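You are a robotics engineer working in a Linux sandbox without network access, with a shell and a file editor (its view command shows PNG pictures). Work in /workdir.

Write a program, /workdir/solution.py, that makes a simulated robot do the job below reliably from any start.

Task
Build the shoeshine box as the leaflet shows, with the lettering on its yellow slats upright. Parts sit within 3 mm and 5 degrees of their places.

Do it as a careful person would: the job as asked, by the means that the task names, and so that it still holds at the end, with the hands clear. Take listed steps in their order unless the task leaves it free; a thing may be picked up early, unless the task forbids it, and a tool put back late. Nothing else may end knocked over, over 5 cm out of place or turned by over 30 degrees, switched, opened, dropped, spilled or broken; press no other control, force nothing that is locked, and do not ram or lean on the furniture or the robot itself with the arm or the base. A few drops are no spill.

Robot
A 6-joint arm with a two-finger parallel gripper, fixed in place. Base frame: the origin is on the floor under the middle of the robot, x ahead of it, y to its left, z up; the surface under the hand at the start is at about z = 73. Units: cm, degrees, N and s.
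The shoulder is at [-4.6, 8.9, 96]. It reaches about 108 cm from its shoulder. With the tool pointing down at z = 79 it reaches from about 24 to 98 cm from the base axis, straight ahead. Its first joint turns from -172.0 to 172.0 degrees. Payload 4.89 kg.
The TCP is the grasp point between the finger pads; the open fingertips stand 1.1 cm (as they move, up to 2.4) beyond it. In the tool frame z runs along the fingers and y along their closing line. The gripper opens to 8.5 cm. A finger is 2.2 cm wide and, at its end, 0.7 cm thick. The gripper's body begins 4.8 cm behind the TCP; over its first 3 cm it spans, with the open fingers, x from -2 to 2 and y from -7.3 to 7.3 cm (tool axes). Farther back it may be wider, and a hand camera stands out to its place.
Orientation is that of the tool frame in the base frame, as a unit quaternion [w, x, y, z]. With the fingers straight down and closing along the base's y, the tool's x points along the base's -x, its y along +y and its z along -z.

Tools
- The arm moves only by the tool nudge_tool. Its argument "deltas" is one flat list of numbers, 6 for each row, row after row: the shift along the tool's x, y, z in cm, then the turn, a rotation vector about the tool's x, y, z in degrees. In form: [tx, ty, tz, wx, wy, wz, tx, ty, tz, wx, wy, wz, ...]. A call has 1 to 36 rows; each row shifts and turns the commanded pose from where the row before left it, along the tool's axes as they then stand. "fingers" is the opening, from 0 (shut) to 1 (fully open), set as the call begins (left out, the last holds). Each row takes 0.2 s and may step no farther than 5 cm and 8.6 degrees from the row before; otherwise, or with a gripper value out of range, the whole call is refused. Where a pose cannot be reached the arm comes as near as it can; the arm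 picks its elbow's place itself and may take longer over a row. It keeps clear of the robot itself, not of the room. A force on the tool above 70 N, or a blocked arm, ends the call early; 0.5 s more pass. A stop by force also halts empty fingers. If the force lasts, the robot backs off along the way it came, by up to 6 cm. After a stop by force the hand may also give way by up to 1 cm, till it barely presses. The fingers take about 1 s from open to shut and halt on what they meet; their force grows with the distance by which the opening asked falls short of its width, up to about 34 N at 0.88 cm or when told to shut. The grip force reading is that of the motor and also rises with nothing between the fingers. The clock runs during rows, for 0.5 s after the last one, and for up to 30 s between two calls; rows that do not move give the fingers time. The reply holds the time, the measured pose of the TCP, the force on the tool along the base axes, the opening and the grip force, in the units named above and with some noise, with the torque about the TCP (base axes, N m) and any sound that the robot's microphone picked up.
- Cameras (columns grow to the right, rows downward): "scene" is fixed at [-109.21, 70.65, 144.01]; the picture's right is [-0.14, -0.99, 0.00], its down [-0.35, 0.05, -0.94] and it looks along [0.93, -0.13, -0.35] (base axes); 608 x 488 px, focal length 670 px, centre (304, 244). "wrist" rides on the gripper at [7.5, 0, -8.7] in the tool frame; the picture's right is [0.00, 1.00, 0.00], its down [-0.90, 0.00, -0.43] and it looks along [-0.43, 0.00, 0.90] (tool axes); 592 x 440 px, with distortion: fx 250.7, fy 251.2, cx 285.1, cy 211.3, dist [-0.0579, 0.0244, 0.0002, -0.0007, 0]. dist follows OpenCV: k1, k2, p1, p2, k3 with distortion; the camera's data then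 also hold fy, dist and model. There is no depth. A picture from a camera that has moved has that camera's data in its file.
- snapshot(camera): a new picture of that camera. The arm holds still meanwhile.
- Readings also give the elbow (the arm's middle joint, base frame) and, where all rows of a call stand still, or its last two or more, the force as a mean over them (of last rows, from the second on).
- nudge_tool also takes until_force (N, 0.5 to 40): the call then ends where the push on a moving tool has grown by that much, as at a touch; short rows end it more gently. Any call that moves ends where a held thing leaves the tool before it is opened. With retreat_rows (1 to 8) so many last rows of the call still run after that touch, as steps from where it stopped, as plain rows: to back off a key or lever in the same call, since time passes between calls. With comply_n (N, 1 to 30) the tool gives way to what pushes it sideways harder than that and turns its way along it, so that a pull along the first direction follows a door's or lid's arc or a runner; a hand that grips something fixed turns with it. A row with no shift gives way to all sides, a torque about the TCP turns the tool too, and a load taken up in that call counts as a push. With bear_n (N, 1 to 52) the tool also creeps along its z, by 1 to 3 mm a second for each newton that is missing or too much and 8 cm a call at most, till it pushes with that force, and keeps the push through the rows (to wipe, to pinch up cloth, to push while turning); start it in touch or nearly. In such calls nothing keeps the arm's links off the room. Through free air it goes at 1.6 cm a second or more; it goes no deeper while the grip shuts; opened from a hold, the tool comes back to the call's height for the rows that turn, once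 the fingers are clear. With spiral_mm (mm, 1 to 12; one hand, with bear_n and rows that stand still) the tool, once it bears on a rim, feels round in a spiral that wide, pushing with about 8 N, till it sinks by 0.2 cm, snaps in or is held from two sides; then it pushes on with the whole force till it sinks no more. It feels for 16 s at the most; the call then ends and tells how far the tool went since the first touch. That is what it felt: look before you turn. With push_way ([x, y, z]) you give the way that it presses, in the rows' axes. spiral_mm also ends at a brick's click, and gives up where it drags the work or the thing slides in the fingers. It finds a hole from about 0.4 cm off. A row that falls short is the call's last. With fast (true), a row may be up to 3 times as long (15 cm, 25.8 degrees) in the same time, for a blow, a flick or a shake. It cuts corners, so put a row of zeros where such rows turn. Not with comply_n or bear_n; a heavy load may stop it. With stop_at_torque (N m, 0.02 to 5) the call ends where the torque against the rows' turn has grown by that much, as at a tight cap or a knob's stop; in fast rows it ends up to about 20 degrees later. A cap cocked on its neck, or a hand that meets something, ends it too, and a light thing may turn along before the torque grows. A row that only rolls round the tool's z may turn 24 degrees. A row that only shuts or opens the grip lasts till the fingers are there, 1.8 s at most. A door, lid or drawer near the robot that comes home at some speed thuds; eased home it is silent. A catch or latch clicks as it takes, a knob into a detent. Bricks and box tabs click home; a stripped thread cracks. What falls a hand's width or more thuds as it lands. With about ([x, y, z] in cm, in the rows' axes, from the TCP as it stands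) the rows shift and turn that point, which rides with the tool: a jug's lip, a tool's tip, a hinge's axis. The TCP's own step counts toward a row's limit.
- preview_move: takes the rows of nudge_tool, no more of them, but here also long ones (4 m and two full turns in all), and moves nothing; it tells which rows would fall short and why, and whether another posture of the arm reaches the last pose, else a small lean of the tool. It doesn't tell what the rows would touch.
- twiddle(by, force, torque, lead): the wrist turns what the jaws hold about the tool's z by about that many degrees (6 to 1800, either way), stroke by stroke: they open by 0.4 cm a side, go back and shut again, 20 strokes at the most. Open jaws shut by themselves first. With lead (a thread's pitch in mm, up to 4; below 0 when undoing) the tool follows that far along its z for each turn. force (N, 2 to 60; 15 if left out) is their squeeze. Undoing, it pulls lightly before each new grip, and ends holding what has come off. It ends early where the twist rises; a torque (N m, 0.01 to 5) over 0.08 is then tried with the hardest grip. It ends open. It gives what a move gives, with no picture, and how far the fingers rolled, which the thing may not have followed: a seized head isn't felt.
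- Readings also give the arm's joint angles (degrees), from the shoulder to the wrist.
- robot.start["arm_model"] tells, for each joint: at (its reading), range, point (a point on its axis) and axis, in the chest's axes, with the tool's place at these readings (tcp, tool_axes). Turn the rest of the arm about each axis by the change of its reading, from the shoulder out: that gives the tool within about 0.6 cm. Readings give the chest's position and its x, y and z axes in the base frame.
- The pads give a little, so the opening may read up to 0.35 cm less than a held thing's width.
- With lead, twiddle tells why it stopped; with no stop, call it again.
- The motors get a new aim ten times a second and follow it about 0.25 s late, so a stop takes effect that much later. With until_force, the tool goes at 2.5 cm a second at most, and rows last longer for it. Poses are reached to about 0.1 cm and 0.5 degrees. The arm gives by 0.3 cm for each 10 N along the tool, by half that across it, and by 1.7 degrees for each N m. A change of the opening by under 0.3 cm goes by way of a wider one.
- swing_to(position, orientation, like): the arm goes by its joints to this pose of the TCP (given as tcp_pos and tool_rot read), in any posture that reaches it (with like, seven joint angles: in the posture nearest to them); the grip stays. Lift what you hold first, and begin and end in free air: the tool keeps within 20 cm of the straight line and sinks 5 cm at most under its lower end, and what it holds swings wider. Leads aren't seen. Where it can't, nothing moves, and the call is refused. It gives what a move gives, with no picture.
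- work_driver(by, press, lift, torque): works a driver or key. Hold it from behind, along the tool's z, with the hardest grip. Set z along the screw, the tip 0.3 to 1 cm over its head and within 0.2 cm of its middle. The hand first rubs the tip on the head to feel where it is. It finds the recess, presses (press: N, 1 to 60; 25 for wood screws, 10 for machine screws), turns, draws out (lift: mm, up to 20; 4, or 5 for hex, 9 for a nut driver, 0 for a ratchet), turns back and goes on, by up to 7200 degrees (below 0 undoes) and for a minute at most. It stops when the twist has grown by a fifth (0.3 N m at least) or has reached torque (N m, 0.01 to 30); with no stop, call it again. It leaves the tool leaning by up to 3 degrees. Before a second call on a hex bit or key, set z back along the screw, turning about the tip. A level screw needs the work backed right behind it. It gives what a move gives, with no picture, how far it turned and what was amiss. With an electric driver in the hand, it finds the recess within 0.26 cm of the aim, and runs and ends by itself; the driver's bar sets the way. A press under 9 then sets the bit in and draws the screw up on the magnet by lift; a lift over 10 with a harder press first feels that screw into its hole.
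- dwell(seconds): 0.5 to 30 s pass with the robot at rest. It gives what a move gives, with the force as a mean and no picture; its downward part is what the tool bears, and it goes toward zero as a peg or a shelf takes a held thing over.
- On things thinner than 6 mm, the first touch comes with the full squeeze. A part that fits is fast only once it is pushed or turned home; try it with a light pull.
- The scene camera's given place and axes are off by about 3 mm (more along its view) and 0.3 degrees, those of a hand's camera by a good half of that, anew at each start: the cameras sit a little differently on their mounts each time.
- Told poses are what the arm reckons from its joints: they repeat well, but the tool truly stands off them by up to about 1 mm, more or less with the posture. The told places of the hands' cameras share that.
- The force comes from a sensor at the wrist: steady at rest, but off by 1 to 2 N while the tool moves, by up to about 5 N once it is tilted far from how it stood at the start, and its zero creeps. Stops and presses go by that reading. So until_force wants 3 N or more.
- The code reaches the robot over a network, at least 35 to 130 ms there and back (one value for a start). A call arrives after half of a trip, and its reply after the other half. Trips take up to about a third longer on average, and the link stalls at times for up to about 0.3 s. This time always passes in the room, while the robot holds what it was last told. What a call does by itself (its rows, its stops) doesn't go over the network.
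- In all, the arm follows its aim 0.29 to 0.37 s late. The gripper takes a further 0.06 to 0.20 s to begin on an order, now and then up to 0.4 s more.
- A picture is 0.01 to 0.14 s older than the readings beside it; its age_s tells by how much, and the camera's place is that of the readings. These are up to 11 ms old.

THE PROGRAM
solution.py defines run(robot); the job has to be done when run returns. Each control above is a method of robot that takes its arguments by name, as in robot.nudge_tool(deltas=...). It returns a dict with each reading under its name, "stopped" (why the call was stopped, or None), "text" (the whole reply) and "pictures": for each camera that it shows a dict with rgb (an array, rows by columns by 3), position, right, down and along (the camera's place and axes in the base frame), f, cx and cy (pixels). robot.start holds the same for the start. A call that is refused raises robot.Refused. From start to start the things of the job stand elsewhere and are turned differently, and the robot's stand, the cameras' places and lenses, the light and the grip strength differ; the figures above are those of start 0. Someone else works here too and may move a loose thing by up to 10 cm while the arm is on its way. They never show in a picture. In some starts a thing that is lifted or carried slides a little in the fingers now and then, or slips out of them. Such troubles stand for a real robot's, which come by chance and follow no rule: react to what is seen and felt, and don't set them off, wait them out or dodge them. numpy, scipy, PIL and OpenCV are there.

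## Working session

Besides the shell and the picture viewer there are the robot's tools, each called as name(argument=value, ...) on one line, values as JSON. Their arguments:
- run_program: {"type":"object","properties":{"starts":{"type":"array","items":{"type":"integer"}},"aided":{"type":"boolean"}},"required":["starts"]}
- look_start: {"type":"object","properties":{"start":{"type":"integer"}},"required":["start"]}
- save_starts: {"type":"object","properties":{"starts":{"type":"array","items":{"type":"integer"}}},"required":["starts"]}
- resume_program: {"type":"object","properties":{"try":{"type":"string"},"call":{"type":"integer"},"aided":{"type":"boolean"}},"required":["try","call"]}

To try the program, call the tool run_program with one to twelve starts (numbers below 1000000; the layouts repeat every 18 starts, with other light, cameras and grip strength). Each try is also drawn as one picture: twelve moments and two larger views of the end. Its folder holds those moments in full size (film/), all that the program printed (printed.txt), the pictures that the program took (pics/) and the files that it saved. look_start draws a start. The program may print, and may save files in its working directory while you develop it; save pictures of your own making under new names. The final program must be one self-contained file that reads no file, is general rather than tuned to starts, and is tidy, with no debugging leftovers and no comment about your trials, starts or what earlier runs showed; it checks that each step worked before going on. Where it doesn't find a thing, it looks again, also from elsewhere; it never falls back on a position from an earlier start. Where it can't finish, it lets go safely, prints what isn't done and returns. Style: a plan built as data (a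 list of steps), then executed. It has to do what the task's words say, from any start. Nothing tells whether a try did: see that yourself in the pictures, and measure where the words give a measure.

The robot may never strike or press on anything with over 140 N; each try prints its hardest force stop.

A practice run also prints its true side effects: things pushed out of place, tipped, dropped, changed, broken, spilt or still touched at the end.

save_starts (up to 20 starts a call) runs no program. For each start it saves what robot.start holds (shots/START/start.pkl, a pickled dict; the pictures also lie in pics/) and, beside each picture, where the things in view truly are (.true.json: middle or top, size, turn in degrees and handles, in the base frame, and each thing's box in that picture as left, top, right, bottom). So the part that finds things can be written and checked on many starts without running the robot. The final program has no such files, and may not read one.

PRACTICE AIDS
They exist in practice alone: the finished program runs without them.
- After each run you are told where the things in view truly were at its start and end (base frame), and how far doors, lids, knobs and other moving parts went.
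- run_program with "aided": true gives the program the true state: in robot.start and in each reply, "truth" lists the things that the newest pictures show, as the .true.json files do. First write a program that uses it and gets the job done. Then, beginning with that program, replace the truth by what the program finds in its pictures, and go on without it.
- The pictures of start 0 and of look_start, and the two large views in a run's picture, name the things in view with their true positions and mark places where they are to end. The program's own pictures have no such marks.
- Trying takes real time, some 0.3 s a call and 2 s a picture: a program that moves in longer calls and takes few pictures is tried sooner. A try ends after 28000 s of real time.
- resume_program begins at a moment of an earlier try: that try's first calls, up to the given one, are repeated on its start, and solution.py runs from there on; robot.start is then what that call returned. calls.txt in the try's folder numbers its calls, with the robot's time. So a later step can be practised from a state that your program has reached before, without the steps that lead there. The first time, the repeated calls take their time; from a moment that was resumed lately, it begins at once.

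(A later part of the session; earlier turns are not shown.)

```bash
cd /workdir && awk '$1>=39 && $1<=47 || $1>=63 && $1<=70 || $1>=85 && $1<=91 || $1>=107 && $1<=113' runs/017_start54/moves.txt | cut -c1-200; awk '$1>=73 && $1<=80' runs/017_start61/moves.txt | cut -c1-200; python3 dev/show.py 017_start54 38 48 64 85
```

```text
40 93.1 2 {'until_force': 6.0} [32.59, 47.79, 79.51] [-0.6, 2.6, -1.5] [-0.41, -0.11, -0.05] 3.48 
41 94.8 5 {'until_force': 6.0} [32.57, 47.75, 77.33] [-0.4, 3.3, -1.0] [-0.46, -0.06, -0.07] 3.48 
42 97.2 8 {'until_force': 3.0} [32.6, 47.76, 76.67] [-0.8, 2.4, -1.0] [-0.36, -0.11, -0.02] 3.48 
43 98.9 1 {'fingers': 0.49} [32.6, 47.76, 76.67] [-0.7, 2.66, -0.59] [-0.42, -0.12, -0.05] 4.21 
44 100.7 5 {} [31.24, 49.73, 82.14] [0.2, 2.9, -0.8] [-0.41, -0.01, -0.11] 4.21 
45 104.6 16 {} [37.74, 55.01, 82.09] [0.0, -0.4, 0.1] [0.06, -0.01, 0.0] 4.21 
46 106.2 1 {'fingers': 0.82} [37.73, 55.01, 82.1] [0.01, -0.05, 0.2] [0.01, 0.02, 0.0] 6.99 
47 107.9 3 {'until_force': 9.0} [37.78, 55.03, 80.59] [-0.2, 0.3, 0.6] [-0.05, -0.03, -0.01] 6.99 
63 142.4 3 {} [30.58, 47.48, 80.94] [-0.2, 1.6, -0.4] [-0.23, -0.04, -0.01] 4.87 
65 145.1 9 {'until_force': 6.0} [31.05, 46.84, 76.94] [-0.2, 1.7, -0.1] [-0.24, -0.03, -0.02] 4.87 
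66 146.8 5 {'until_force': 4.0} [31.09, 46.72, 76.1] [-0.2, 1.3, 0.1] [-0.19, -0.03, 0.0] 4.87 
67 148.4 1 {'fingers': 0.0} [31.18, 46.8, 76.9] [-1.34, -0.76, 11.34] [-0.12, 0.05, -0.04] 2.09 
68 149.7 3 {} [31.19, 46.86, 76.9] [-0.81, -0.51, 19.07] [-0.09, 0.13, -0.06] 2.09 
69 152.8 1 {'fingers': np.float64(0.57)} [31.14, 47.06, 77.74] [-0.35, 1.28, 0.95] [-0.15, 0.01, -0.01] 4.84 
70 154.5 5 {} [30.44, 47.73, 81.97] [-0.3, 1.1, -0.4] [-0.16, -0.06, -0.02] 4.84 
86 189.6 9 {'until_force': 6.0} [40.23, 54.27, 77.05] [-0.4, 2.7, -0.6] [-0.39, -0.09, -0.04] 4.93 
87 191.3 5 {'until_force': 4.0} [40.41, 54.02, 76.2] [-0.4, 2.5, -0.7] [-0.37, -0.08, -0.04] 4.93 
88 192.8 1 {'fingers': 0.0} [40.65, 53.86, 77.2] [0.17, -1.78, 11.95] [-0.57, -0.02, -0.1] 0.84 
89 194.2 3 {} [40.65, 53.86, 77.2] [3.16, -7.12, 22.71] [-0.55, -0.05, -0.08] 0.84 
90 196.4 1 {'fingers': np.float64(0.57)} [40.62, 53.88, 77.12] [0.01, 2.34, -0.79] [-0.36, -0.06, -0.05] 4.93 
91 198.2 5 {} [39.15, 55.65, 81.82] [-0.2, 2.3, -0.8] [-0.33, -0.07, -0.04] 4.93 
108 240.1 9 {'until_force': 6.0} [46.63, 58.97, 76.6] [-0.6, 1.0, -0.1] [-0.14, -0.09, 0.01] 4.93 
109 241.8 5 {'until_force': 4.0} [46.59, 58.91, 75.71] [0.2, 0.8, -0.1] [-0.1, 0.03, 0.0] 4.93 
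110 243.6 1 {'fingers': 0.0} [46.59, 59.01, 76.15] [-1.18, 1.82, 6.17] [-0.11, 0.02, 0.0] 0.0 
111 244.9 3 {} [46.59, 59.01, 76.15] [-1.71, 2.34, 8.71] [-0.03, 0.01, -0.01] 0.0 
112 247.0 1 {'fingers': np.float64(0.57)} [46.58, 59.0, 76.16] [-0.16, 0.64, 0.06] [-0.13, 0.0, 0.0] 4.87 
113 249.0 6 {} [46.29, 59.34, 81.69] [-0.1, 0.3, -0.4] [-0.05, -0.03, -0.01] 4.87 
74 181.5 9 {'until_force': 6.0} [8.64, 70.02, 76.49] [-0.1, 0.1, 0.6] [-0.01, -0.02, 0.01] 4.72 
75 183.3 5 {'until_force': 4.0} [8.74, 69.98, 75.76] [1.0, 0.1, 1.1] [0.01, 0.12, 0.0] 4.72 stopped in row 5: the force on the tool chang
76 184.4 2 {} [8.72, 69.96, 75.85] [0.4, 0.0, 0.9] [0.01, 0.05, 0.01] 4.72 
77 185.7 1 {'fingers': 0.0} [8.74, 70.12, 76.22] [-4.39, 4.46, 4.7] [0.02, 0.14, -0.04] 0.0 
78 186.4 3 {} [8.74, 70.12, 76.22] [-0.84, 1.1, 7.49] [0.04, -0.01, 0.0] 0.0 stopped in row 1: the held thing left the too
79 188.1 1 {'fingers': np.float64(0.55)} [8.76, 70.11, 76.18] [0.0, -0.22, 0.67] [-0.03, 0.02, 0.0] 4.72 
80 189.8 5 {} [8.64, 70.18, 82.18] [0.5, -0.1, 0.0] [0.01, 0.06, -0.01] 4.72 
```

View /workdir/v/show.png

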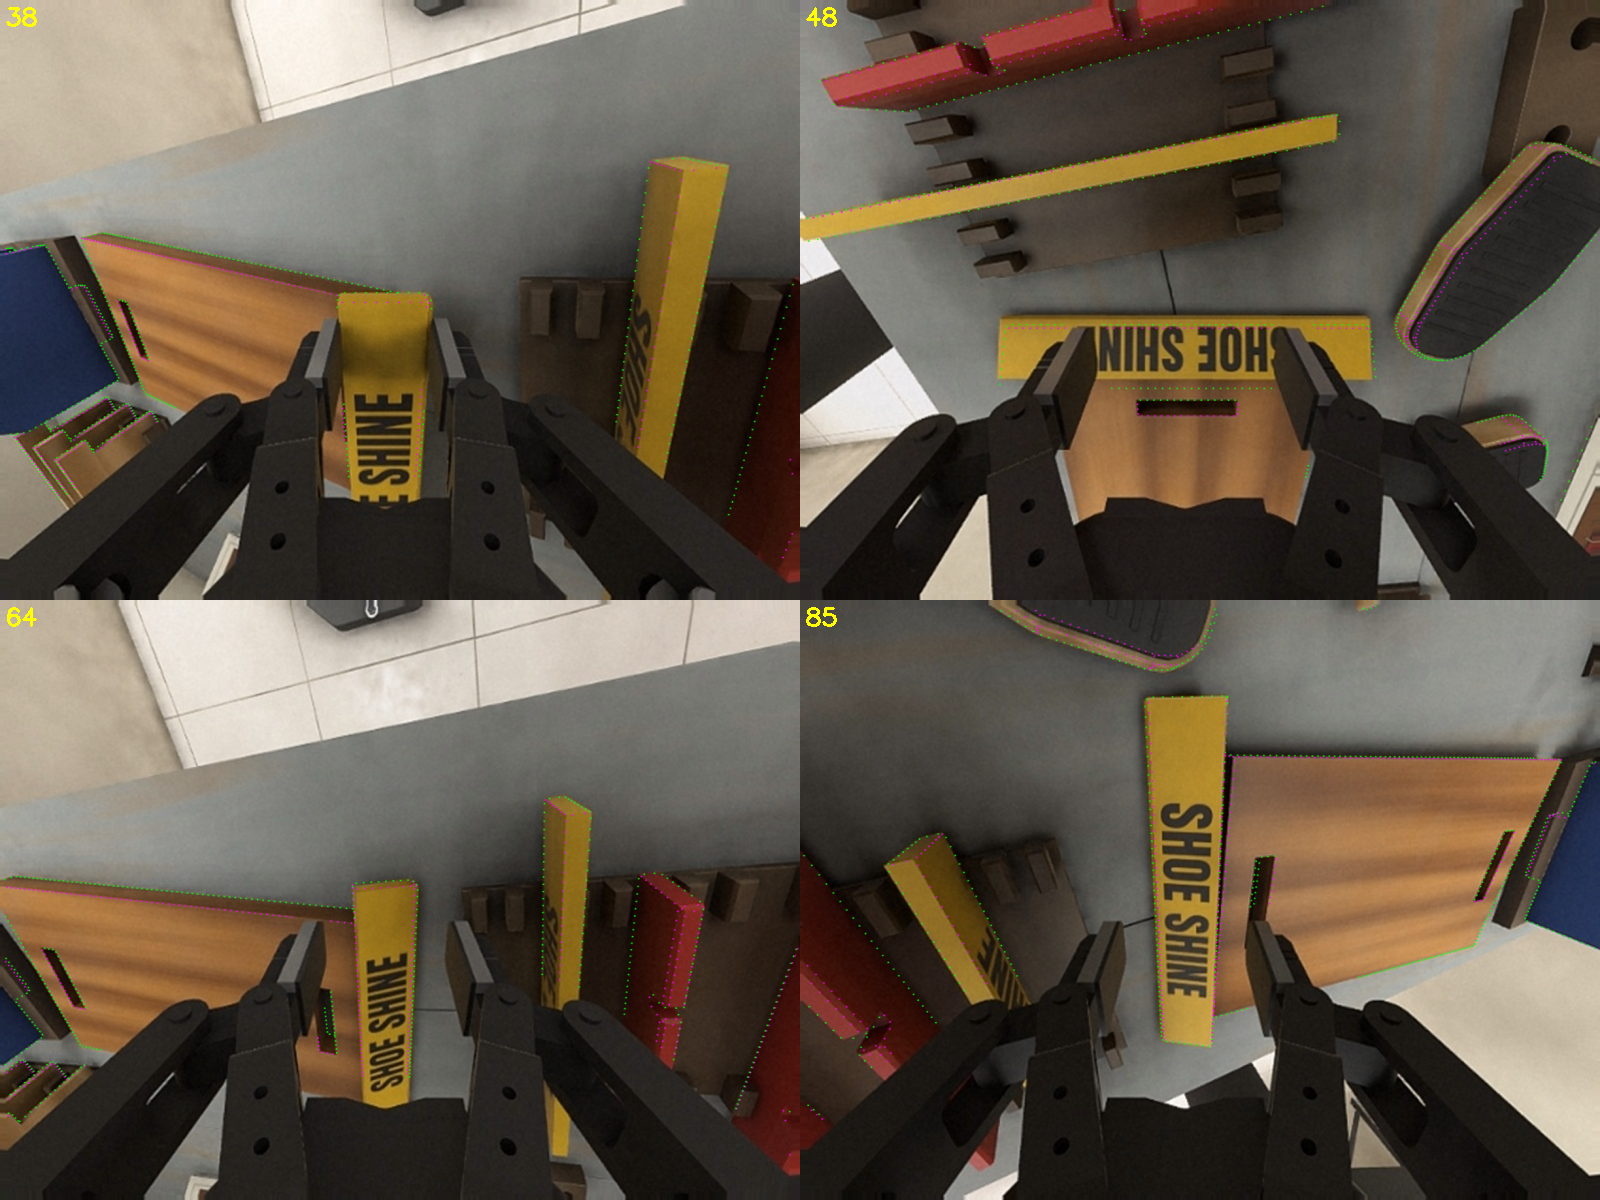

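```bash
cd /workdir && wc -l src/*.py
```

```text
   100 src/a_base.py
   198 src/b_shapes.py
   398 src/c_vision.py
   163 src/d_scene.py
   141 src/e_arm.py
   244 src/f_room.py
   284 src/g_plan.py
   106 src/h_hand.py
   235 src/i_eyes.py
   236 src/j_work.py
  2105 total
```

```bash
cd /workdir && cat src/a_base.py src/b_shapes.py
```

```text
"""Builds the shoeshine box of the leaflet. Lengths are in cm, poses are 4 x 4 matrices."""
import copy
import functools
import itertools
from dataclasses import dataclass, replace

import cv2
import numpy as np
from numpy.linalg import inv
from scipy import ndimage
from scipy.spatial import ConvexHull
from scipy.spatial.transform import Rotation

TABLE = 73.0
LOW, HIGH, CELL = np.array([-30.0, -15.0]), np.array([110.0, 110.0]), 0.5  # the mapped area and its grain
X, Y, Z = np.eye(3)


class Trouble(Exception):
    """An action did not work out."""


def note(*words):
    print(*words, flush=True)


# ---------------------------------------------------------------- poses

def pose(position=(0, 0, 0), rotation=None):
    T = np.eye(4)
    T[:3, 3] = position
    if rotation is not None:
        T[:3, :3] = rotation
    return T


def matrix(rotvec):
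    return cv2.Rodrigues(np.array(rotvec, float))[0]


def rotvec(R):
    return Rotation.from_matrix(R[:3, :3]).as_rotvec()


def shift(x=0.0, y=0.0, z=0.0):
    return pose((x, y, z))


def turn(axis, degrees):
    return pose(rotation=matrix(np.asarray(axis) * np.radians(degrees)))


def apply(T, points):
    return np.asarray(points) @ T[:3, :3].T + T[:3, 3]


def raised(T, height):
    return shift(z=height) @ T


def unit(v):
    return v / (np.linalg.norm(v, axis=-1, keepdims=True) + 1e-12)


def wrap(degrees):
    return (degrees + 180.0) % 360.0 - 180.0


def heading(v):
    return float(np.degrees(np.arctan2(v[1], v[0])))


def gap(A, B):
    """Distance and angle between two poses."""
    return np.linalg.norm(A[:3, 3] - B[:3, 3]), np.degrees(np.linalg.norm(rotvec(inv(A) @ B)))


def lean_and_yaw(R):
    """Splits a rotation into a lean (rotation vector) that follows a turn about the vertical."""
    axis = np.cross(Z, R[:3, 2])
    lean = unit(axis) * np.arctan2(np.linalg.norm(axis), R[2, 2])
    return lean, heading(matrix(-lean) @ R[:3, 0])


def tilt(T):
    """Angle between a pose's z axis and the vertical, either way up."""
    return float(np.degrees(np.arccos(min(1.0, abs(T[2, 2])))))


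def slant(tool):
    """How far the fingers point away from straight down."""
    return float(np.degrees(np.arccos(np.clip(-tool[2, 2], -1, 1))))


DOWN = turn(Y, 180)


def hand_pose(position, yaw, lean=(0, 0, 0)):
    """Fingers down, with the hand camera looking toward the heading yaw."""
    return pose(position, matrix(lean)) @ turn(Z, yaw) @ DOWN


# ---------------------------------------------------------------- shapes

class Shape:
    """A union of convex solids, each given as (corners, colour), sampled along its edges and faces."""

    def __init__(self, name, solids, circles=(), flips=(), spacing=0.4):
        self.name = name
        self.flips = [np.eye(4)] + [turn(axis, 180) for axis in flips]
        self.hulls = [ConvexHull(np.array(corners, float)) for corners, _ in solids]
        self.colours = [colour for _, colour in solids]
        self.solids = [hull.points[hull.vertices] for hull in self.hulls]
        planes = [np.unique(hull.equations.round(5), axis=0) for hull in self.hulls]
        most = max(map(len, planes))
        self.planes = np.array([np.resize(p, (most, 4)) for p in planes], np.float32)
        self.corners = np.vstack(self.solids)
        self.middle, self.half = (self.corners.min(0) + self.corners.max(0)) / 2, np.ptp(self.corners, axis=0) / 2
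        self.radius = np.linalg.norm(self.corners - self.middle, axis=1).max()
        self.sample_edges(circles, spacing)
        self.sample_faces(1.5 * spacing)
        points = np.vstack([self.corners, self.edge, self.skin[::3]])
        self.probes = points[np.unique(np.floor(points / (1.3 * spacing)), axis=0, return_index=True)[1]]
        self.probes = np.unique(np.vstack([self.corners, self.probes]), axis=0)

    def distance(self, points):
        """How far points lie outside the shape; below zero inside."""
        points = np.asarray(points, np.float32)
        return (self.planes[..., :3] @ points.T + self.planes[..., 3:]).max(1).min(0)

    def upmost(self, T):
        """Of the poses that look the same as this one, the one that is most nearly upright."""
        return max((T @ flip for flip in self.flips), key=lambda T: round(T[2, 2], 1))

    def nearest(self, points, limit):
        """The least distance of any of the points, up to a limit."""
        points = points[(np.abs(points - self.middle) < self.half + limit).all(1)]
        return min(limit, self.distance(points).min()) if len(points) else limit

    def hit(self, origin, rays):
        """For each ray, the multiple of its length at which it enters the shape."""
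        result = np.full(len(rays), np.inf)
        near = np.linalg.norm(np.cross(unit(rays), self.middle - origin), axis=1) < self.radius
        if near.any():
            rate = self.planes[..., :3] @ rays[near].T.astype(np.float32)
            rate[np.abs(rate) < 1e-7] = 1e-7
            t = -(self.planes[..., :3] @ origin.astype(np.float32) + self.planes[..., 3])[..., None] / rate
            enter, leave = np.where(rate < 0, t, -np.inf).max(1), np.where(rate > 0, t, np.inf).min(1)
            result[near] = np.where((enter < leave) & (enter > 0), enter, np.inf).min(0)
        return result

    def sample_edges(self, circles, spacing):
        rows = []
        for hull, colour in zip(self.hulls, self.colours):
            for i, face in enumerate(hull.simplices):
                for k, j in enumerate(hull.neighbors[i]):
                    n1, n2 = hull.equations[i, :3], hull.equations[j, :3]
                    if i < j and n1 @ n2 < 0.999:
                        a, b = hull.points[np.delete(face, k)]
                        count = int(round(np.linalg.norm(b - a) / spacing))
                        rows += [[*a + (b - a) * (s + 0.5) / count, *unit(b - a), *n1, *n2, colour]
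                                 for s in range(count)]
        rows = np.array(rows)
        point, n1, n2 = rows[:, :3], rows[:, 6:9], rows[:, 9:12]
        bare = [self.distance(point + 0.03 * a - 0.01 * unit(b - a * (a * b).sum(1)[:, None])) > 0
                for a, b in ((n1, n2), (n2, n1))]
        rows = [*rows[bare[0] & bare[1]]]
        for centre, radius, up in circles:
            for angle in np.arange(12) * np.pi / 6:
                out = np.array([np.cos(angle), np.sin(angle), 0])
                rows.append([*centre + radius * out, *np.cross(Z, out), *up * Z, *-out, self.colours[0]])
        rows = np.array(rows)
        self.edge, self.edge_way = rows[:, :3], rows[:, 3:6]
        self.edge_normals, self.edge_colour = rows[:, 6:12].reshape(-1, 2, 3), rows[:, 12].astype(int)

    def sample_faces(self, spacing):
        rows, rng = [], np.random.default_rng(0)
        for hull, colour in zip(self.hulls, self.colours):
            for face, plane in zip(hull.simplices, hull.equations):
                a, b, c = hull.points[face]
                count = np.linalg.norm(np.cross(b - a, c - a)) / 2 / spacing ** 2
                rows += [[*p, *plane[:3], colour]
                         for p in rng.dirichlet([1, 1, 1], int(count + rng.random())) @ [a, b, c]]
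        rows = np.array(rows)
        rows = rng.permutation(rows[self.distance(rows[:, :3] + 0.03 * rows[:, 3:6]) > 0])
        self.skin, self.skin_normal, self.skin_colour = rows[:, :3], rows[:, 3:6], rows[:, 6].astype(int)


def block(xs, ys, zs):
    return np.array(list(itertools.product(xs, ys, zs)), float)


def both(half):
    return -half, half


def mirrored(outline):
    return list(outline) + [(a, -b) for a, b in outline]


def slab(outline, zs):
    return [(x, y, z) for x, y in outline for z in zs]


def bevelled(xs, ys, root, tip, bevel=0.13, length=0.2):
    """A block that narrows at its tip."""
    inset = np.array([bevel, -bevel])
    neck = tip - np.sign(tip - root) * length
    return np.vstack([block(xs, ys, (root, neck)), block(xs + inset, ys + inset, [tip])])


def slotted_board(half_x, half_y, half_z, half_slot):
    zs = both(half_z)
    solids = [block(both(SLOT_X - 0.65), both(half_slot), zs)]
    for s in (-1, 1):
        solids.append(block(both(half_x), (s * half_slot, s * half_y), zs))
        solids.append(block((s * (SLOT_X + 0.65), s * half_x), both(half_slot), zs))
    return [(solid, BROWN) for solid in solids]


def end_panel():
    gable = [(x, s * y, z) for x in both(0.6) for s in (-1, 1) for y, z in ((7.4, 0), (7.4, 7.5), (2.8, 13.5))]
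    ribs = [bevelled((0.6, 1.4), (y - 0.45, y + 0.45), 0, 7.3) for y in (-6.95, -5.15, 5.15, 6.95)]
    tenons = [bevelled(both(0.6), both(3.0), 0, -1.3), bevelled(both(0.6), both(1.5), 13.5, 14.8, 0.18, 0.28)]
    return [(gable, BLUE)] + [(solid, TAN) for solid in tenons + ribs]


def notched_slat():
    teeth = [(-10.35, -5.35), (-4.65, -0.35), (0.35, 4.65), (5.35, 10.35)]
    bar = bevelled(both(10.35), both(0.4), 0.55, -1.75)
    return [(bar, RED)] + [(bevelled(xs, both(0.4), 0.55, 1.75), RED) for xs in teeth]


def tread(outline, height, pegs):
    outline = np.array(mirrored(outline))
    rubber = outline * (1 - 0.24 / outline.max(0))
    ring = [(np.cos(a), np.sin(a)) for a in np.arange(8) * np.pi / 4]
    peg = np.array(slab(0.4 * np.array(ring), (0, -0.85)) + slab(0.27 * np.array(ring), [-1.1]))
    solids = [(slab(outline, (0, height)), TAN), (slab(rubber, (height, height + 0.3)), DARK)]
    return solids + [(peg + x * X, TAN) for x in pegs]


BLUE, RED, YELLOW, BROWN, TAN, PAPER, DARK = range(7)
SLOT_X, GROOVE_Y, NOTCH_X, HOLES_X = 11.0, 6.05, 5.0, (4.0, 7.6)

FLOOR = Shape("floor board", slotted_board(13.5, 8.2, 0.8, 3.05), flips=(Z,))
PANEL = Shape("end panel", end_panel())
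SLAT = Shape("yellow slat", [(bevelled(both(10.35), both(0.4), 1.75, -1.75), YELLOW)], flips=(Z,))
NOTCHED = Shape("notched slat", notched_slat(), flips=(Z,))
DIVIDER = Shape("divider", [(bevelled(both(0.3), both(5.4), 5.85, 0, 0.1, 0.15), TAN),
                            (block(both(0.3), both(6.9), (5.85, 8.2)), TAN)], flips=(Z,))
TOP = Shape("top board", slotted_board(12.8, 2.8, 0.7, 1.55), flips=(X, Y, Z),
            circles=[(np.array([s * x, 0, 0.7 * up]), 0.45, up) for x in HOLES_X for s in (-1, 1) for up in (-1, 1)])
SOLE = Shape("sole tread", tread([(-5.35, 1.9), (-5.05, 2.25), (-0.35, 2.85), (3.6, 2.25), (4.5, 1.85),
                                  (5.15, 1.1), (5.35, 0.4)], 1.0, (-2.6, 1.0)), spacing=0.25)
HEEL = Shape("heel tread", tread([(-3.7, 1.3), (-3.5, 1.95), (-3.0, 2.4), (-2.3, 2.55), (3.35, 2.35),
                                  (3.7, 2.0)], 1.6, (-0.9, 2.7)), spacing=0.25)
LEAFLET = Shape("leaflet", [([(x, y, z) for x in both(21.0) for y, z in ((0, 0), (12.3, 26.5), (19.3, 0))], PAPER)],
                spacing=1.2)
LETTERING = ("  ######  ###  ###   ######  ######       ######  ###  ###  ##  ###  ###  ###### ",
             " ###  ##  ###  ###  ###  ##  ###         ###  ##  ###  ###  ##  #### ###  ###    ",
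             "  ###     ########  ##   ##  ###          ####    ########  ##  ########  ###    ",
             "    ###   ########  ##   ##  #####          ####  ########  ##  ########  #####  ",
             "     #### ###  ###  ##   ##  ###              ### ###  ###  ##  ########  ###    ",
             " ###  ### ###  ###  ###  ##  ###         ###  ### ###  ###  ##  ### ####  ###    ",
             "  ######  ###  ###   #####   ######       ######  ###  ###  ##  ###  ###  ###### ")


def fingertip(width):
    """How far the fingertips stand beyond the TCP at this opening."""
    return -3.27 + np.sqrt(5.715 ** 2 - (width / 2 - 0.48) ** 2)


def hand_shape(width):
    """The gripper at an opening, with its camera, in the tool frame."""
    return hand_at(round(min(max(float(width), 0.0), 8.5), 1))


@functools.cache
def hand_at(width):
    def link(half_x, *joints):
        return [(x, y + 0.6 * dy, z + 0.6 * dz) for x in both(half_x) for y, z in joints
                for dy, dz in ((1, 0), (0.7, 0.7), (0, 1), (-0.7, 0.7), (-1, 0), (0, -1), (0.7, -0.7))]

    tip, w = fingertip(width), width / 2
    elbow = 5.6 + 0.9 * np.sqrt(width / 8.5), -6.3 - 2.3 * width / 8.5
    finger = [block(both(1.1), (w, w + 0.65), (tip - 3.75, tip)),
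              block(both(0.8), (w + 0.6, w + 1.3), (tip - 4.0, tip - 0.65)),
              link(1.35, (w + 0.75, tip - 4.3), (w + 2.4, tip - 4.9)),
              link(1.95, (w + 0.75, tip - 4.9), (1.27, -7.5)),
              link(1.35, (w + 2.4, tip - 4.9), elbow, (3.5, -9.5))]
    ring = [(3.8 * np.cos(a), 3.8 * np.sin(a)) for a in np.arange(12) * np.pi / 6]
    solids = [np.multiply(solid, (1, s, 1)) for s in both(1) for solid in finger]
    solids += [np.vstack([block(both(1.5), both(2.2), [-4.85]), block(both(1.5), both(4.2), (-8.2, -10.2))]),
               slab(ring, (-10.2, -19.0)), block((-5.5, -3.3), both(1.3), (-12.0, -8.2)),
               [(x, y, z) for y in both(1.3) for x, z in ((6.35, -9.4), (8.75, -8.3), (9.75, -10.5), (7.4, -11.6))],
               [(x, y, z) for y in both(0.6) for x, z in ((3.7, -12.6), (3.7, -11.6), (6.8, -10.3), (7.2, -11.1))]]
    return Shape("hand", [(solid, DARK) for solid in solids], spacing=0.8)
```

```bash
cd /workdir && cat src/c_vision.py
```

```text
# ---------------------------------------------------------------- pictures

# For each colour: the range of its hue (degrees), and the saturations at which it begins, is full, fades and ends.
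COLOURS = {BLUE: (-125, -85, (0.10, 0.22, 8, 9)), RED: (15, 36, (0.22, 0.42, 8, 9)),
           YELLOW: (62, 78, (0.28, 0.48, 8, 9)), BROWN: (44, 54, (0.12, 0.28, 8, 9)),
           TAN: (52, 65, (0.09, 0.26, 0.7, 1.0)), PAPER: (46, 68, (0.02, 0.15, 0.28, 0.42)),
           DARK: (-180, 180, (-2, -1, 0.12, 0.24))}
EDGE = DARK  # where the colours are stacked for a search, edges take the place of grey


class Thing:
    """A part and its pose, as far as that is known."""

    def __init__(self, shape, T=None):
        self.shape, self.T, self.lost = shape, T, T is None
        self.moves = self.doubts = 0

    @property
    def middle(self):
        return apply(self.T, self.shape.middle)

    @property
    def corners(self):
        return apply(self.T, self.shape.corners)

    def distance(self, points):
        return self.shape.distance(apply(inv(self.T), points))

    def motion(self, step):
        """The move that shifts it and turns it about its middle, from six numbers."""
        return pose(self.middle + step[:3], matrix(step[3:])) @ pose(-self.middle)


class Camera:
    """What is learned about a camera: how it sits on its mount, and its colour cast."""

    def __init__(self):
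        self.mount, self.balance = np.eye(4), np.ones(3)


class View:
    """A picture freed from lens distortion, with its camera and the parts' colours in it."""
    MARGIN = 10

    def __init__(self, picture, device, tool, width, body=((), ())):
        self.device, self.tool, self.width = device, tool, width
        axes = np.transpose([picture["right"], picture["down"], picture["along"]])
        self.told = pose(picture["position"], Rotation.from_matrix(axes).as_matrix())
        f, cx, cy = picture["f"], picture["cx"] - 0.5, picture["cy"] - 0.5
        self.f, self.centre = f, np.array([cx, cy]) + self.MARGIN
        lens = np.array([[f, 0, cx], [0, picture.get("fy", f), cy], [0, 0, 1]])
        self.lens = np.array([[f, 0, self.centre[0]], [0, f, self.centre[1]], [0, 0, 1]])
        rgb = np.asarray(picture["rgb"], np.uint8)
        self.size = np.array(rgb.shape[1::-1]) + 2 * self.MARGIN
        maps = cv2.initUndistortRectifyMap(lens, np.array(picture.get("dist", [0.0] * 5), float), None, self.lens,
                                           tuple(self.size), cv2.CV_32FC1)
        self.image = cv2.remap(rgb, *maps, cv2.INTER_CUBIC, borderMode=cv2.BORDER_REPLICATE).astype(np.float32)
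        self.clear = cv2.remap(np.ones(rgb.shape[:2], np.uint8), *maps, cv2.INTER_NEAREST)
        self.clear &= 1 - cv2.dilate(self.robot_outline(body), np.ones((7, 7), np.uint8))
        self.clear = cv2.erode(self.clear, np.ones((5, 5), np.uint8), borderValue=0)
        self.paint()

    def paint(self):
        """Works out how well each pixel fits each colour, from 0 to 255."""
        red, green, blue = cv2.split(cv2.GaussianBlur(self.image * np.float32(self.device.balance), (0, 0), 0.6))
        level = (red + green + blue) / 3 + 8
        a, b = (red - green) / level, ((red + green) / 2 - blue) / level
        hue, saturation = np.degrees(np.arctan2(b, a)), np.hypot(a, b)
        slack = 3.0 + 150.0 / (1 + level * saturation) ** 1.3
        self.layers = [np.uint8(255 * np.exp(-0.5 * ((hue - np.clip(hue, low, high)) / slack) ** 2)
                                * np.interp(saturation, steps, (0, 1, 1, 0)))
                       for low, high, steps in COLOURS.values()]

    def edges(self):
        """How near each pixel is to a clear edge, from 0 to 255."""
        smooth = np.log(cv2.GaussianBlur(self.image, (0, 0), 0.8).clip(0) + 15)
        slope = np.hypot(cv2.Sobel(smooth, -1, 1, 0), cv2.Sobel(smooth, -1, 0, 1)).max(2)
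        return cv2.blur(cv2.dilate(np.uint8(np.interp(slope, (0.15, 0.6), (0, 255))), np.ones((2, 2))), (2, 2), anchor=(0, 0))

    @property
    def camera(self):
        return self.told @ self.device.mount

    def project(self, points):
        local = apply(inv(self.camera), points)
        return local[..., :2] / np.maximum(local[..., 2:], 0.5) * self.f + self.centre, local

    def rays(self, pixels):
        flat = (np.asarray(pixels, float) - self.centre) / self.f
        return np.c_[flat, np.ones(len(flat))] @ self.camera[:3, :3].T

    def at(self, layer, pixels):
        """A layer's values at the nearest pixels."""
        pixels = np.clip(np.rint(pixels), 0, self.size - 1).astype(int)
        return layer[pixels[..., 1], pixels[..., 0]]

    def tint(self, colours, pixels):
        """How well each pixel (or row of pixels) fits the colour named for it, from 0 to 1."""
        result = np.zeros(pixels.shape[:-1])
        for colour in np.unique(colours):
            chosen = pixels[colours == colour]
            result[colours == colour] = sample(self.layers[colour], chosen.reshape(len(chosen), -1, 2)).reshape(
                chosen.shape[:-1]) / 255
        return result

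    def shows(self, points):
        pixels, local = self.project(points)
        return (local[:, 2] > 2) & (self.at(self.clear, pixels) > 0)

    def outline(self, solids, T):
        mask = np.zeros(self.size[::-1], np.uint8)
        for corners in solids:
            pixels, local = self.project(apply(T, corners))
            if local[:, 2].min() > 0.5:
                cv2.fillConvexPoly(mask, cv2.convexHull(np.rint(pixels * 4).astype(np.int32)), 1, shift=2)
        return mask

    def clear_of(self, things):
        """The pixels that show the room, but none of the things."""
        clear = self.clear.copy()
        for thing in things:
            clear &= 1 - cv2.dilate(self.outline(thing.shape.solids, thing.T), np.ones((5, 5)))
        return clear

    def robot_outline(self, body):
        """The fingers; for a camera that stands apart from them, the whole hand and the balls that fill the arm."""
        solids = hand_shape(self.width).solids
        if np.linalg.norm(self.told[:3, 3] - self.tool[:3, 3]) < 15:
            return self.outline(solids[:11], self.tool)
        mask = self.outline(solids, self.tool)
        for middle, radius in zip(*body):
            pixel, local = self.project(middle)
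            cv2.circle(mask, np.rint(pixel).astype(int).tolist(), int(self.f * radius / max(local[2], 10)), 1, -1)
        return mask


def sample(layer, pixels):
    pixels = pixels.astype(np.float32)
    return cv2.remap(layer, pixels[..., 0], pixels[..., 1], cv2.INTER_LINEAR, borderMode=cv2.BORDER_REPLICATE)


def hidden(view, points, things):
    """Which of the points lie behind one of the things."""
    eye = view.camera[:3, 3]
    rays = points - eye
    rays *= 1 - 0.06 / np.linalg.norm(rays, axis=1, keepdims=True)
    result = np.zeros(len(points), bool)
    for thing in things:
        result |= thing.shape.hit(apply(inv(thing.T), eye), rays @ thing.T[:3, :3]) < 1
    return result


def visible_edges(view, thing, others):
    """The edge samples that a view shows, and for each whether it lies on an outline or on a crease."""
    shape, T = thing.shape, thing.T
    facing = np.einsum("ijk,ik->ij", shape.edge_normals, unit(apply(inv(T), view.camera[:3, 3]) - shape.edge))
    points = apply(T, shape.edge + 0.02 * shape.edge_normals.sum(1))
    keep = np.flatnonzero((facing.max(1) > 0) & view.shows(points))
    if len(keep):
        keep = keep[~hidden(view, points[keep], [thing] + others)]
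    return keep, facing[keep].min(1) <= 0


def visible_skin(view, thing, others, most=250):
    """The face samples that a view shows."""
    shape, T = thing.shape, thing.T
    skin, normal = shape.skin[:most], shape.skin_normal[:most]
    facing = (normal * unit(apply(inv(T), view.camera[:3, 3]) - skin)).sum(1)
    points = apply(T, skin + 0.02 * normal)
    keep = np.flatnonzero((facing > 0.15) & view.shows(points))
    return keep[~hidden(view, points[keep], [thing] + others)] if len(keep) else keep


# ---------------------------------------------------------------- fitting shapes to pictures

def match_edges(view, thing, seen, reach, pivot=0.0):
    """Looks across each visible edge for a step in the picture, up to reach pixels off.

    Gives how the edge's place depends on the thing's pose and on the camera's mount, the offsets and their weights.
    """
    shape, T = thing.shape, thing.T
    keep, rim = seen
    points = apply(T, shape.edge[keep])
    pixels, local = view.project(points)
    along = view.project(points + 0.1 * shape.edge_way[keep] @ T[:3, :3].T)[0] - pixels
    length = np.linalg.norm(along, axis=1) * local[:, 2] / (0.1 * view.f)
    along = unit(along)
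    across = along[:, ::-1] * [1, -1]
    outward = view.project(points + 0.1 * shape.edge_normals[keep].sum(1) @ T[:3, :3].T)[0] - pixels
    across *= np.where((across * outward).sum(1) < 0, -1, 1)[:, None]

    steps = np.arange(-np.ceil(reach) - 1.5, np.ceil(reach) + 1.6, 0.5)
    line = pixels[:, None] + steps[:, None] * across[:, None]
    profile = sum(sample(view.image, line + k * along[:, None]) for k in (-1, 0, 1)) / 3
    change = profile[:, 2:] - profile[:, :-2]
    grey = change.mean(2, keepdims=True)
    slope = np.sqrt(grey[..., 0] ** 2 + 3 * ((change - grey) ** 2).sum(2))
    slope *= (90 / (30 + profile.mean((1, 2))))[:, None] ** 0.7
    before, strength, after, steps = slope[:, 1:-3], slope[:, 2:-2], slope[:, 3:-1], steps[3:-3]
    tint = view.tint(shape.edge_colour[keep], line)
    inside, outside = np.maximum(tint[:, :-6], tint[:, 2:-4]), tint[:, 6:]
    fitting = np.where(rim[:, None], inside * (1 - 0.6 * outside), 0.4 * np.maximum(inside, outside)) + 0.03
    worth = np.clip((strength - 3) / 15, 0, 1) * fitting * ((strength >= before) & (strength > after))
    best = np.arange(len(keep)), (worth * np.minimum(strength, 60) ** 0.3
                                  * np.exp(-0.5 * (steps / (0.7 * reach)) ** 2)).argmax(1)
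    a, b, c = before[best], strength[best], after[best]
    offset = steps[best[1]] + 0.5 * np.clip(0.5 * (a - c) / (a - 2 * b + c - 1e-6), -0.5, 0.5)

    by_camera = np.c_[across, -(across * local[:, :2]).sum(1) / local[:, 2]] * view.f / local[:, 2:]
    by_world = by_camera @ view.camera[:3, :3].T
    rates = np.c_[by_world, np.cross(points - pivot, by_world), -by_camera, -np.cross(local, by_camera)]
    return rates, offset, worth[best] * np.minimum(1, 1.5 * length)


def certainty(shifts, turns, R=np.eye(3)):
    """The weight of a belief about a pose, from its doubt in cm and in degrees along the axes R."""
    doubt = np.r_[np.broadcast_to(shifts, 3), np.radians(np.broadcast_to(turns, 3))]
    axes = np.kron(np.eye(2), R)
    return axes @ np.diag(doubt ** -2.0) @ axes.T


def fit(things, views, others, reaches, beliefs=None, cameras=(), rigid=False):
    """Moves the things, and the mounts of the named cameras, till the edges lie on those in the views.

    A belief is a pose and its certainty. Rigid things move as one with the first of them.
    """
    members = list(things[:1] if rigid else things) + list(cameras)
    seen, places = {}, {}
    for reach in reaches:
        prior = np.kron(np.eye(len(members)), certainty(1.5, 12.0))
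        pull = np.zeros(len(prior))
        for member, (T, weight) in (beliefs or {}).items():
            if member in cameras:
                off = np.r_[(inv(member.mount) @ T)[:3, 3], rotvec(inv(member.mount) @ T)]
            else:
                off = np.r_[apply(T, member.shape.middle) - member.middle, rotvec(T @ inv(member.T))]
            own = slice(6 * members.index(member), 6 * members.index(member) + 6)
            prior[own, own] += weight
            pull[own] = weight @ off
        rows = []
        for thing in things:
            if thing not in places or np.abs(thing.corners - places[thing]).max() > 0.25:
                around = [other for other in dict.fromkeys([*others, *things]) if other is not thing]
                seen[thing], places[thing] = [visible_edges(view, thing, around) for view in views], thing.corners
            leader = things[0] if rigid else thing
            for view, (keep, rim) in zip(views, seen[thing]):
                chosen = rim | (reach < 2.6)
                if chosen.sum() > 2:
                    rates, offset, weight = match_edges(view, thing, (keep[chosen], rim[chosen]), reach, leader.middle)
                    columns = np.concatenate([np.arange(6) + 6 * members.index(member)
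                                              for member in (leader, view.device) if member in members])
                    rows.append((columns, rates[:, :len(columns)], offset, weight / max(1.0, weight.sum() / 60)))
        step = np.zeros(len(pull))
        for scale in (0.8, 0.5, 0.35, 0.3):
            normal, push = prior.copy(), pull.copy()
            for columns, rates, offset, weight in rows:
                weight = 3.0 / reach * weight / (1 + ((offset - rates @ step[columns]) / (scale * reach)) ** 2) ** 2
                normal[np.ix_(columns, columns)] += rates.T @ (rates * weight[:, None])
                push[columns] += rates.T @ (weight * offset)
            step = np.linalg.solve(normal, push)
        for member, change in zip(members, step.reshape(-1, 6)):
            if member in cameras:
                member.mount = member.mount @ pose(change[:3], matrix(change[3:]))
            else:
                move = member.motion(change)
                for thing in things if rigid else [member]:
                    thing.T = move @ thing.T


def agreement(thing, views, others):
    """How well the views bear a pose out, from 0 to 1, and on how many outline samples that rests."""
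    others = [other for other in others if other is not thing]
    edges, faces = [np.zeros(0)], [np.zeros(0)]
    for view in views:
        keep, rim = visible_edges(view, thing, others)
        if rim.sum() > 2:
            _, offset, weight = match_edges(view, thing, (keep[rim], rim[rim]), 1.5)
            edges.append(np.minimum(1, 3 * weight) * np.exp(-0.5 * (offset / 0.9) ** 2))
            keep = visible_skin(view, thing, others)
            if len(keep):
                faces.append(view.tint(thing.shape.skin_colour[keep],
                                       view.project(apply(thing.T, thing.shape.skin[keep]))[0]))
    edges, faces = np.concatenate(edges), np.concatenate(faces)
    return edges.sum() / (len(edges) + 5) * min(1.0, (faces.sum() + 1) / (len(faces) + 2) / 0.6), len(edges)


# ---------------------------------------------------------------- finding shapes

class Cloud:
    """How much each spot above the table has each colour, taken over several views."""

    def __init__(self, views, low=LOW, high=HIGH, without=()):
        self.low = np.r_[low, TABLE - 1.0]
        self.count = ((np.r_[high, TABLE + 19.0] - self.low) / CELL).astype(int) + 1
        total = np.zeros((*self.count[::-1], 8), np.float32)
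        for view in views:
            rows, columns = np.indices(view.size[::-1])
            steep = -unit(view.rays(np.c_[columns.ravel(), rows.ravel()]))[:, 2].reshape(rows.shape)
            weight = np.float32(view.clear_of(without) * np.clip(steep, 0, 1) ** 2)
            layers = np.dstack(view.layers[:EDGE] + [view.edges(), np.full_like(view.clear, 255)]) * weight[..., None]
            halves = [np.ascontiguousarray(half, np.uint8) for half in np.dsplit(layers, 2)]
            for k in range(self.count[2]):
                plane = np.c_[CELL * np.eye(4, 2), np.r_[self.low + k * CELL * Z, 1]]
                warp = view.lens @ inv(view.camera)[:3] @ plane
                for i, half in enumerate(halves):
                    total[k, ..., 4 * i:4 * i + 4] += cv2.warpPerspective(
                        half, warp, tuple(self.count[:2]), flags=cv2.WARP_INVERSE_MAP | cv2.INTER_LINEAR)
        self.values = np.ascontiguousarray(np.moveaxis(total[..., :7] / (total[..., 7:] + 40), 3, 0))

    def spots(self, colour, height, least):
        """The places at a height that have a colour."""
        k = min(int(round((height - self.low[2]) / CELL)), self.count[2] - 1)
        j, i = np.nonzero(self.values[colour, k] > least)
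        return self.low + CELL * np.c_[i, j, np.full(len(i), k)]

    def cells(self, points, colours):
        i, j, k = np.moveaxis(np.rint(points / CELL).astype(int), -1, 0)
        return ((colours * self.count[2] + k) * self.count[1] + j) * self.count[0] + i

    def smooth(self, points, colours):
        i, j, k = np.moveaxis((points - self.low) / CELL, -1, 0)
        stack = self.values.reshape(-1, *self.values.shape[2:])
        k = np.clip(k, 0, self.count[2] - 1) + colours * self.count[2]
        return ndimage.map_coordinates(stack, [k, j, i], order=1, prefilter=False)


def template(shape, attitude):
    """Points of a shape and around it, with the colours that they should and should not have."""
    colour, R = shape.colours[0], attitude[:3, :3]
    rng = np.random.default_rng(0)
    upper = shape.edge_normals @ R[2]
    rim = rng.permutation(np.flatnonzero((upper.max(1) > 0.4) & (shape.edge_colour == colour)))[:60]
    side = shape.edge_normals[rim, upper[rim].argmin(1)]
    inside = shape.edge[rim] - 0.1 * side
    around = shape.edge[rim] + 0.08 * shape.radius ** 0.5 * 3 * side + 0.3 * R[2]
    skin = np.flatnonzero((shape.skin_normal @ R[2] > -0.5) & (shape.skin_colour == colour))[:50]
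    rubber = np.flatnonzero((shape.skin_normal @ R[2] > 0.7) & (shape.skin_colour == DARK))[:30]
    around = around[shape.distance(around) > 0.3]
    groups = [(inside, colour, 0.4), (shape.skin[skin], colour, 0.4), (around, colour, -0.6),
              (shape.edge[rim], EDGE, 0.5), (around + 0.5 * R[2], EDGE, -0.3)]
    if len(rubber):
        core = shape.middle + 0.7 * (shape.skin[rubber] - shape.middle)
        groups = [(inside, colour, 1.0), (core, colour, -0.8), (around, colour, -0.5), (shape.edge[rim], EDGE, 0.5)]
    if shape is LEAFLET:
        sheet = shape.skin[(shape.skin[:, 2] < 8) & (shape.skin_normal[:, 1] < -0.5)][:80]
        foot = block(np.linspace(-20, 20, 30), [0], [0])
        groups = [(foot, EDGE, 0.4), (sheet, PAPER, 0.9), (foot - 1.5 * Y, PAPER, -0.4), (foot - 1.5 * Y, EDGE, -0.3)]
        for x in both(21):
            side = np.linspace((x, 0, 0), (x, 7.4, 15.9), 16)
            groups += [(side, EDGE, 0.4), (side[:6] * (1.08, 1, 0), PAPER, -0.2)]
    return (np.vstack([g[0] for g in groups]), np.concatenate([np.full(len(g[0]), g[1]) for g in groups]),
            np.concatenate([np.full(len(g[0]), g[2] / len(g[0])) for g in groups]))


def search(cloud, shape, attitude, most):
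    """The best places and turns for a shape that lies in a given way, with their scores."""
    points, colours, weights = template(shape, attitude)
    points = apply(attitude, points)
    sure = np.flatnonzero((weights > 0) & (colours == colours[0]))
    anchor = points[sure[np.linalg.norm(points[sure] - points[sure].mean(0), axis=1).argmin()]]
    spots = cloud.spots(colours[0], anchor[2], 0.25)
    if not len(spots):
        return []
    bases = cloud.cells(spots - cloud.low, 0)
    symmetric = any(abs((attitude @ flip @ inv(attitude))[2, 2] - 1) < 0.01 for flip in shape.flips[1:])
    yaws = np.arange(0, 180 if symmetric else 360, np.clip(35 / shape.radius, 2, 8))
    values = cloud.values.ravel()
    scores = np.array([values.take(bases[:, None] + cloud.cells(apply(turn(Z, yaw), points - anchor), colours),
                                   mode="clip") @ np.float32(weights) for yaw in yaws])
    found = []
    for flat in np.argsort(-scores.ravel())[:6000]:
        i, j = divmod(flat, len(spots))
        T = pose([*spots[j, :2], anchor[2]]) @ turn(Z, yaws[i]) @ pose(-anchor) @ attitude
        if scores[i, j] < max(0.1, 0.4 * scores.max()) or len(found) == most:
            break
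        middle = apply(T, shape.middle)
        if all(shape.distance([apply(inv(other), middle)])[0] > 0.8 for _, other in found):
            found.append((scores[i, j], T))
    return found


def polish(cloud, thing):
    """Lets a pose climb to where the cloud fits it best, tilting as well; gives the score."""
    points, colours, weights = template(thing.shape, thing.T)
    rng = np.random.default_rng(0)
    arms = np.maximum(np.ptp(thing.shape.corners, axis=0)[[1, 0, 0]], np.ptp(thing.shape.corners, axis=0)[[2, 2, 1]])
    spread = np.r_[0.4, 0.4, 0.4, 0.9 / arms]
    for shrink in 0.85 ** np.arange(12):
        steps = rng.normal(size=(50, 6)) * spread * shrink
        turns = Rotation.from_rotvec(steps[:, 3:] @ thing.T[:3, :3].T)
        local = (points - thing.shape.middle) @ thing.T[:3, :3].T
        trials = np.einsum("nij,pj->npi", turns.as_matrix(), local) + (thing.middle + steps[:, :3])[:, None]
        scores = cloud.smooth(trials, colours) @ weights
        best = np.argsort(-scores)[:8]
        thing.T = thing.motion(np.r_[steps[best, :3].mean(0), turns[best].as_rotvec().mean(0)]) @ thing.T
    return scores[best].mean()
```

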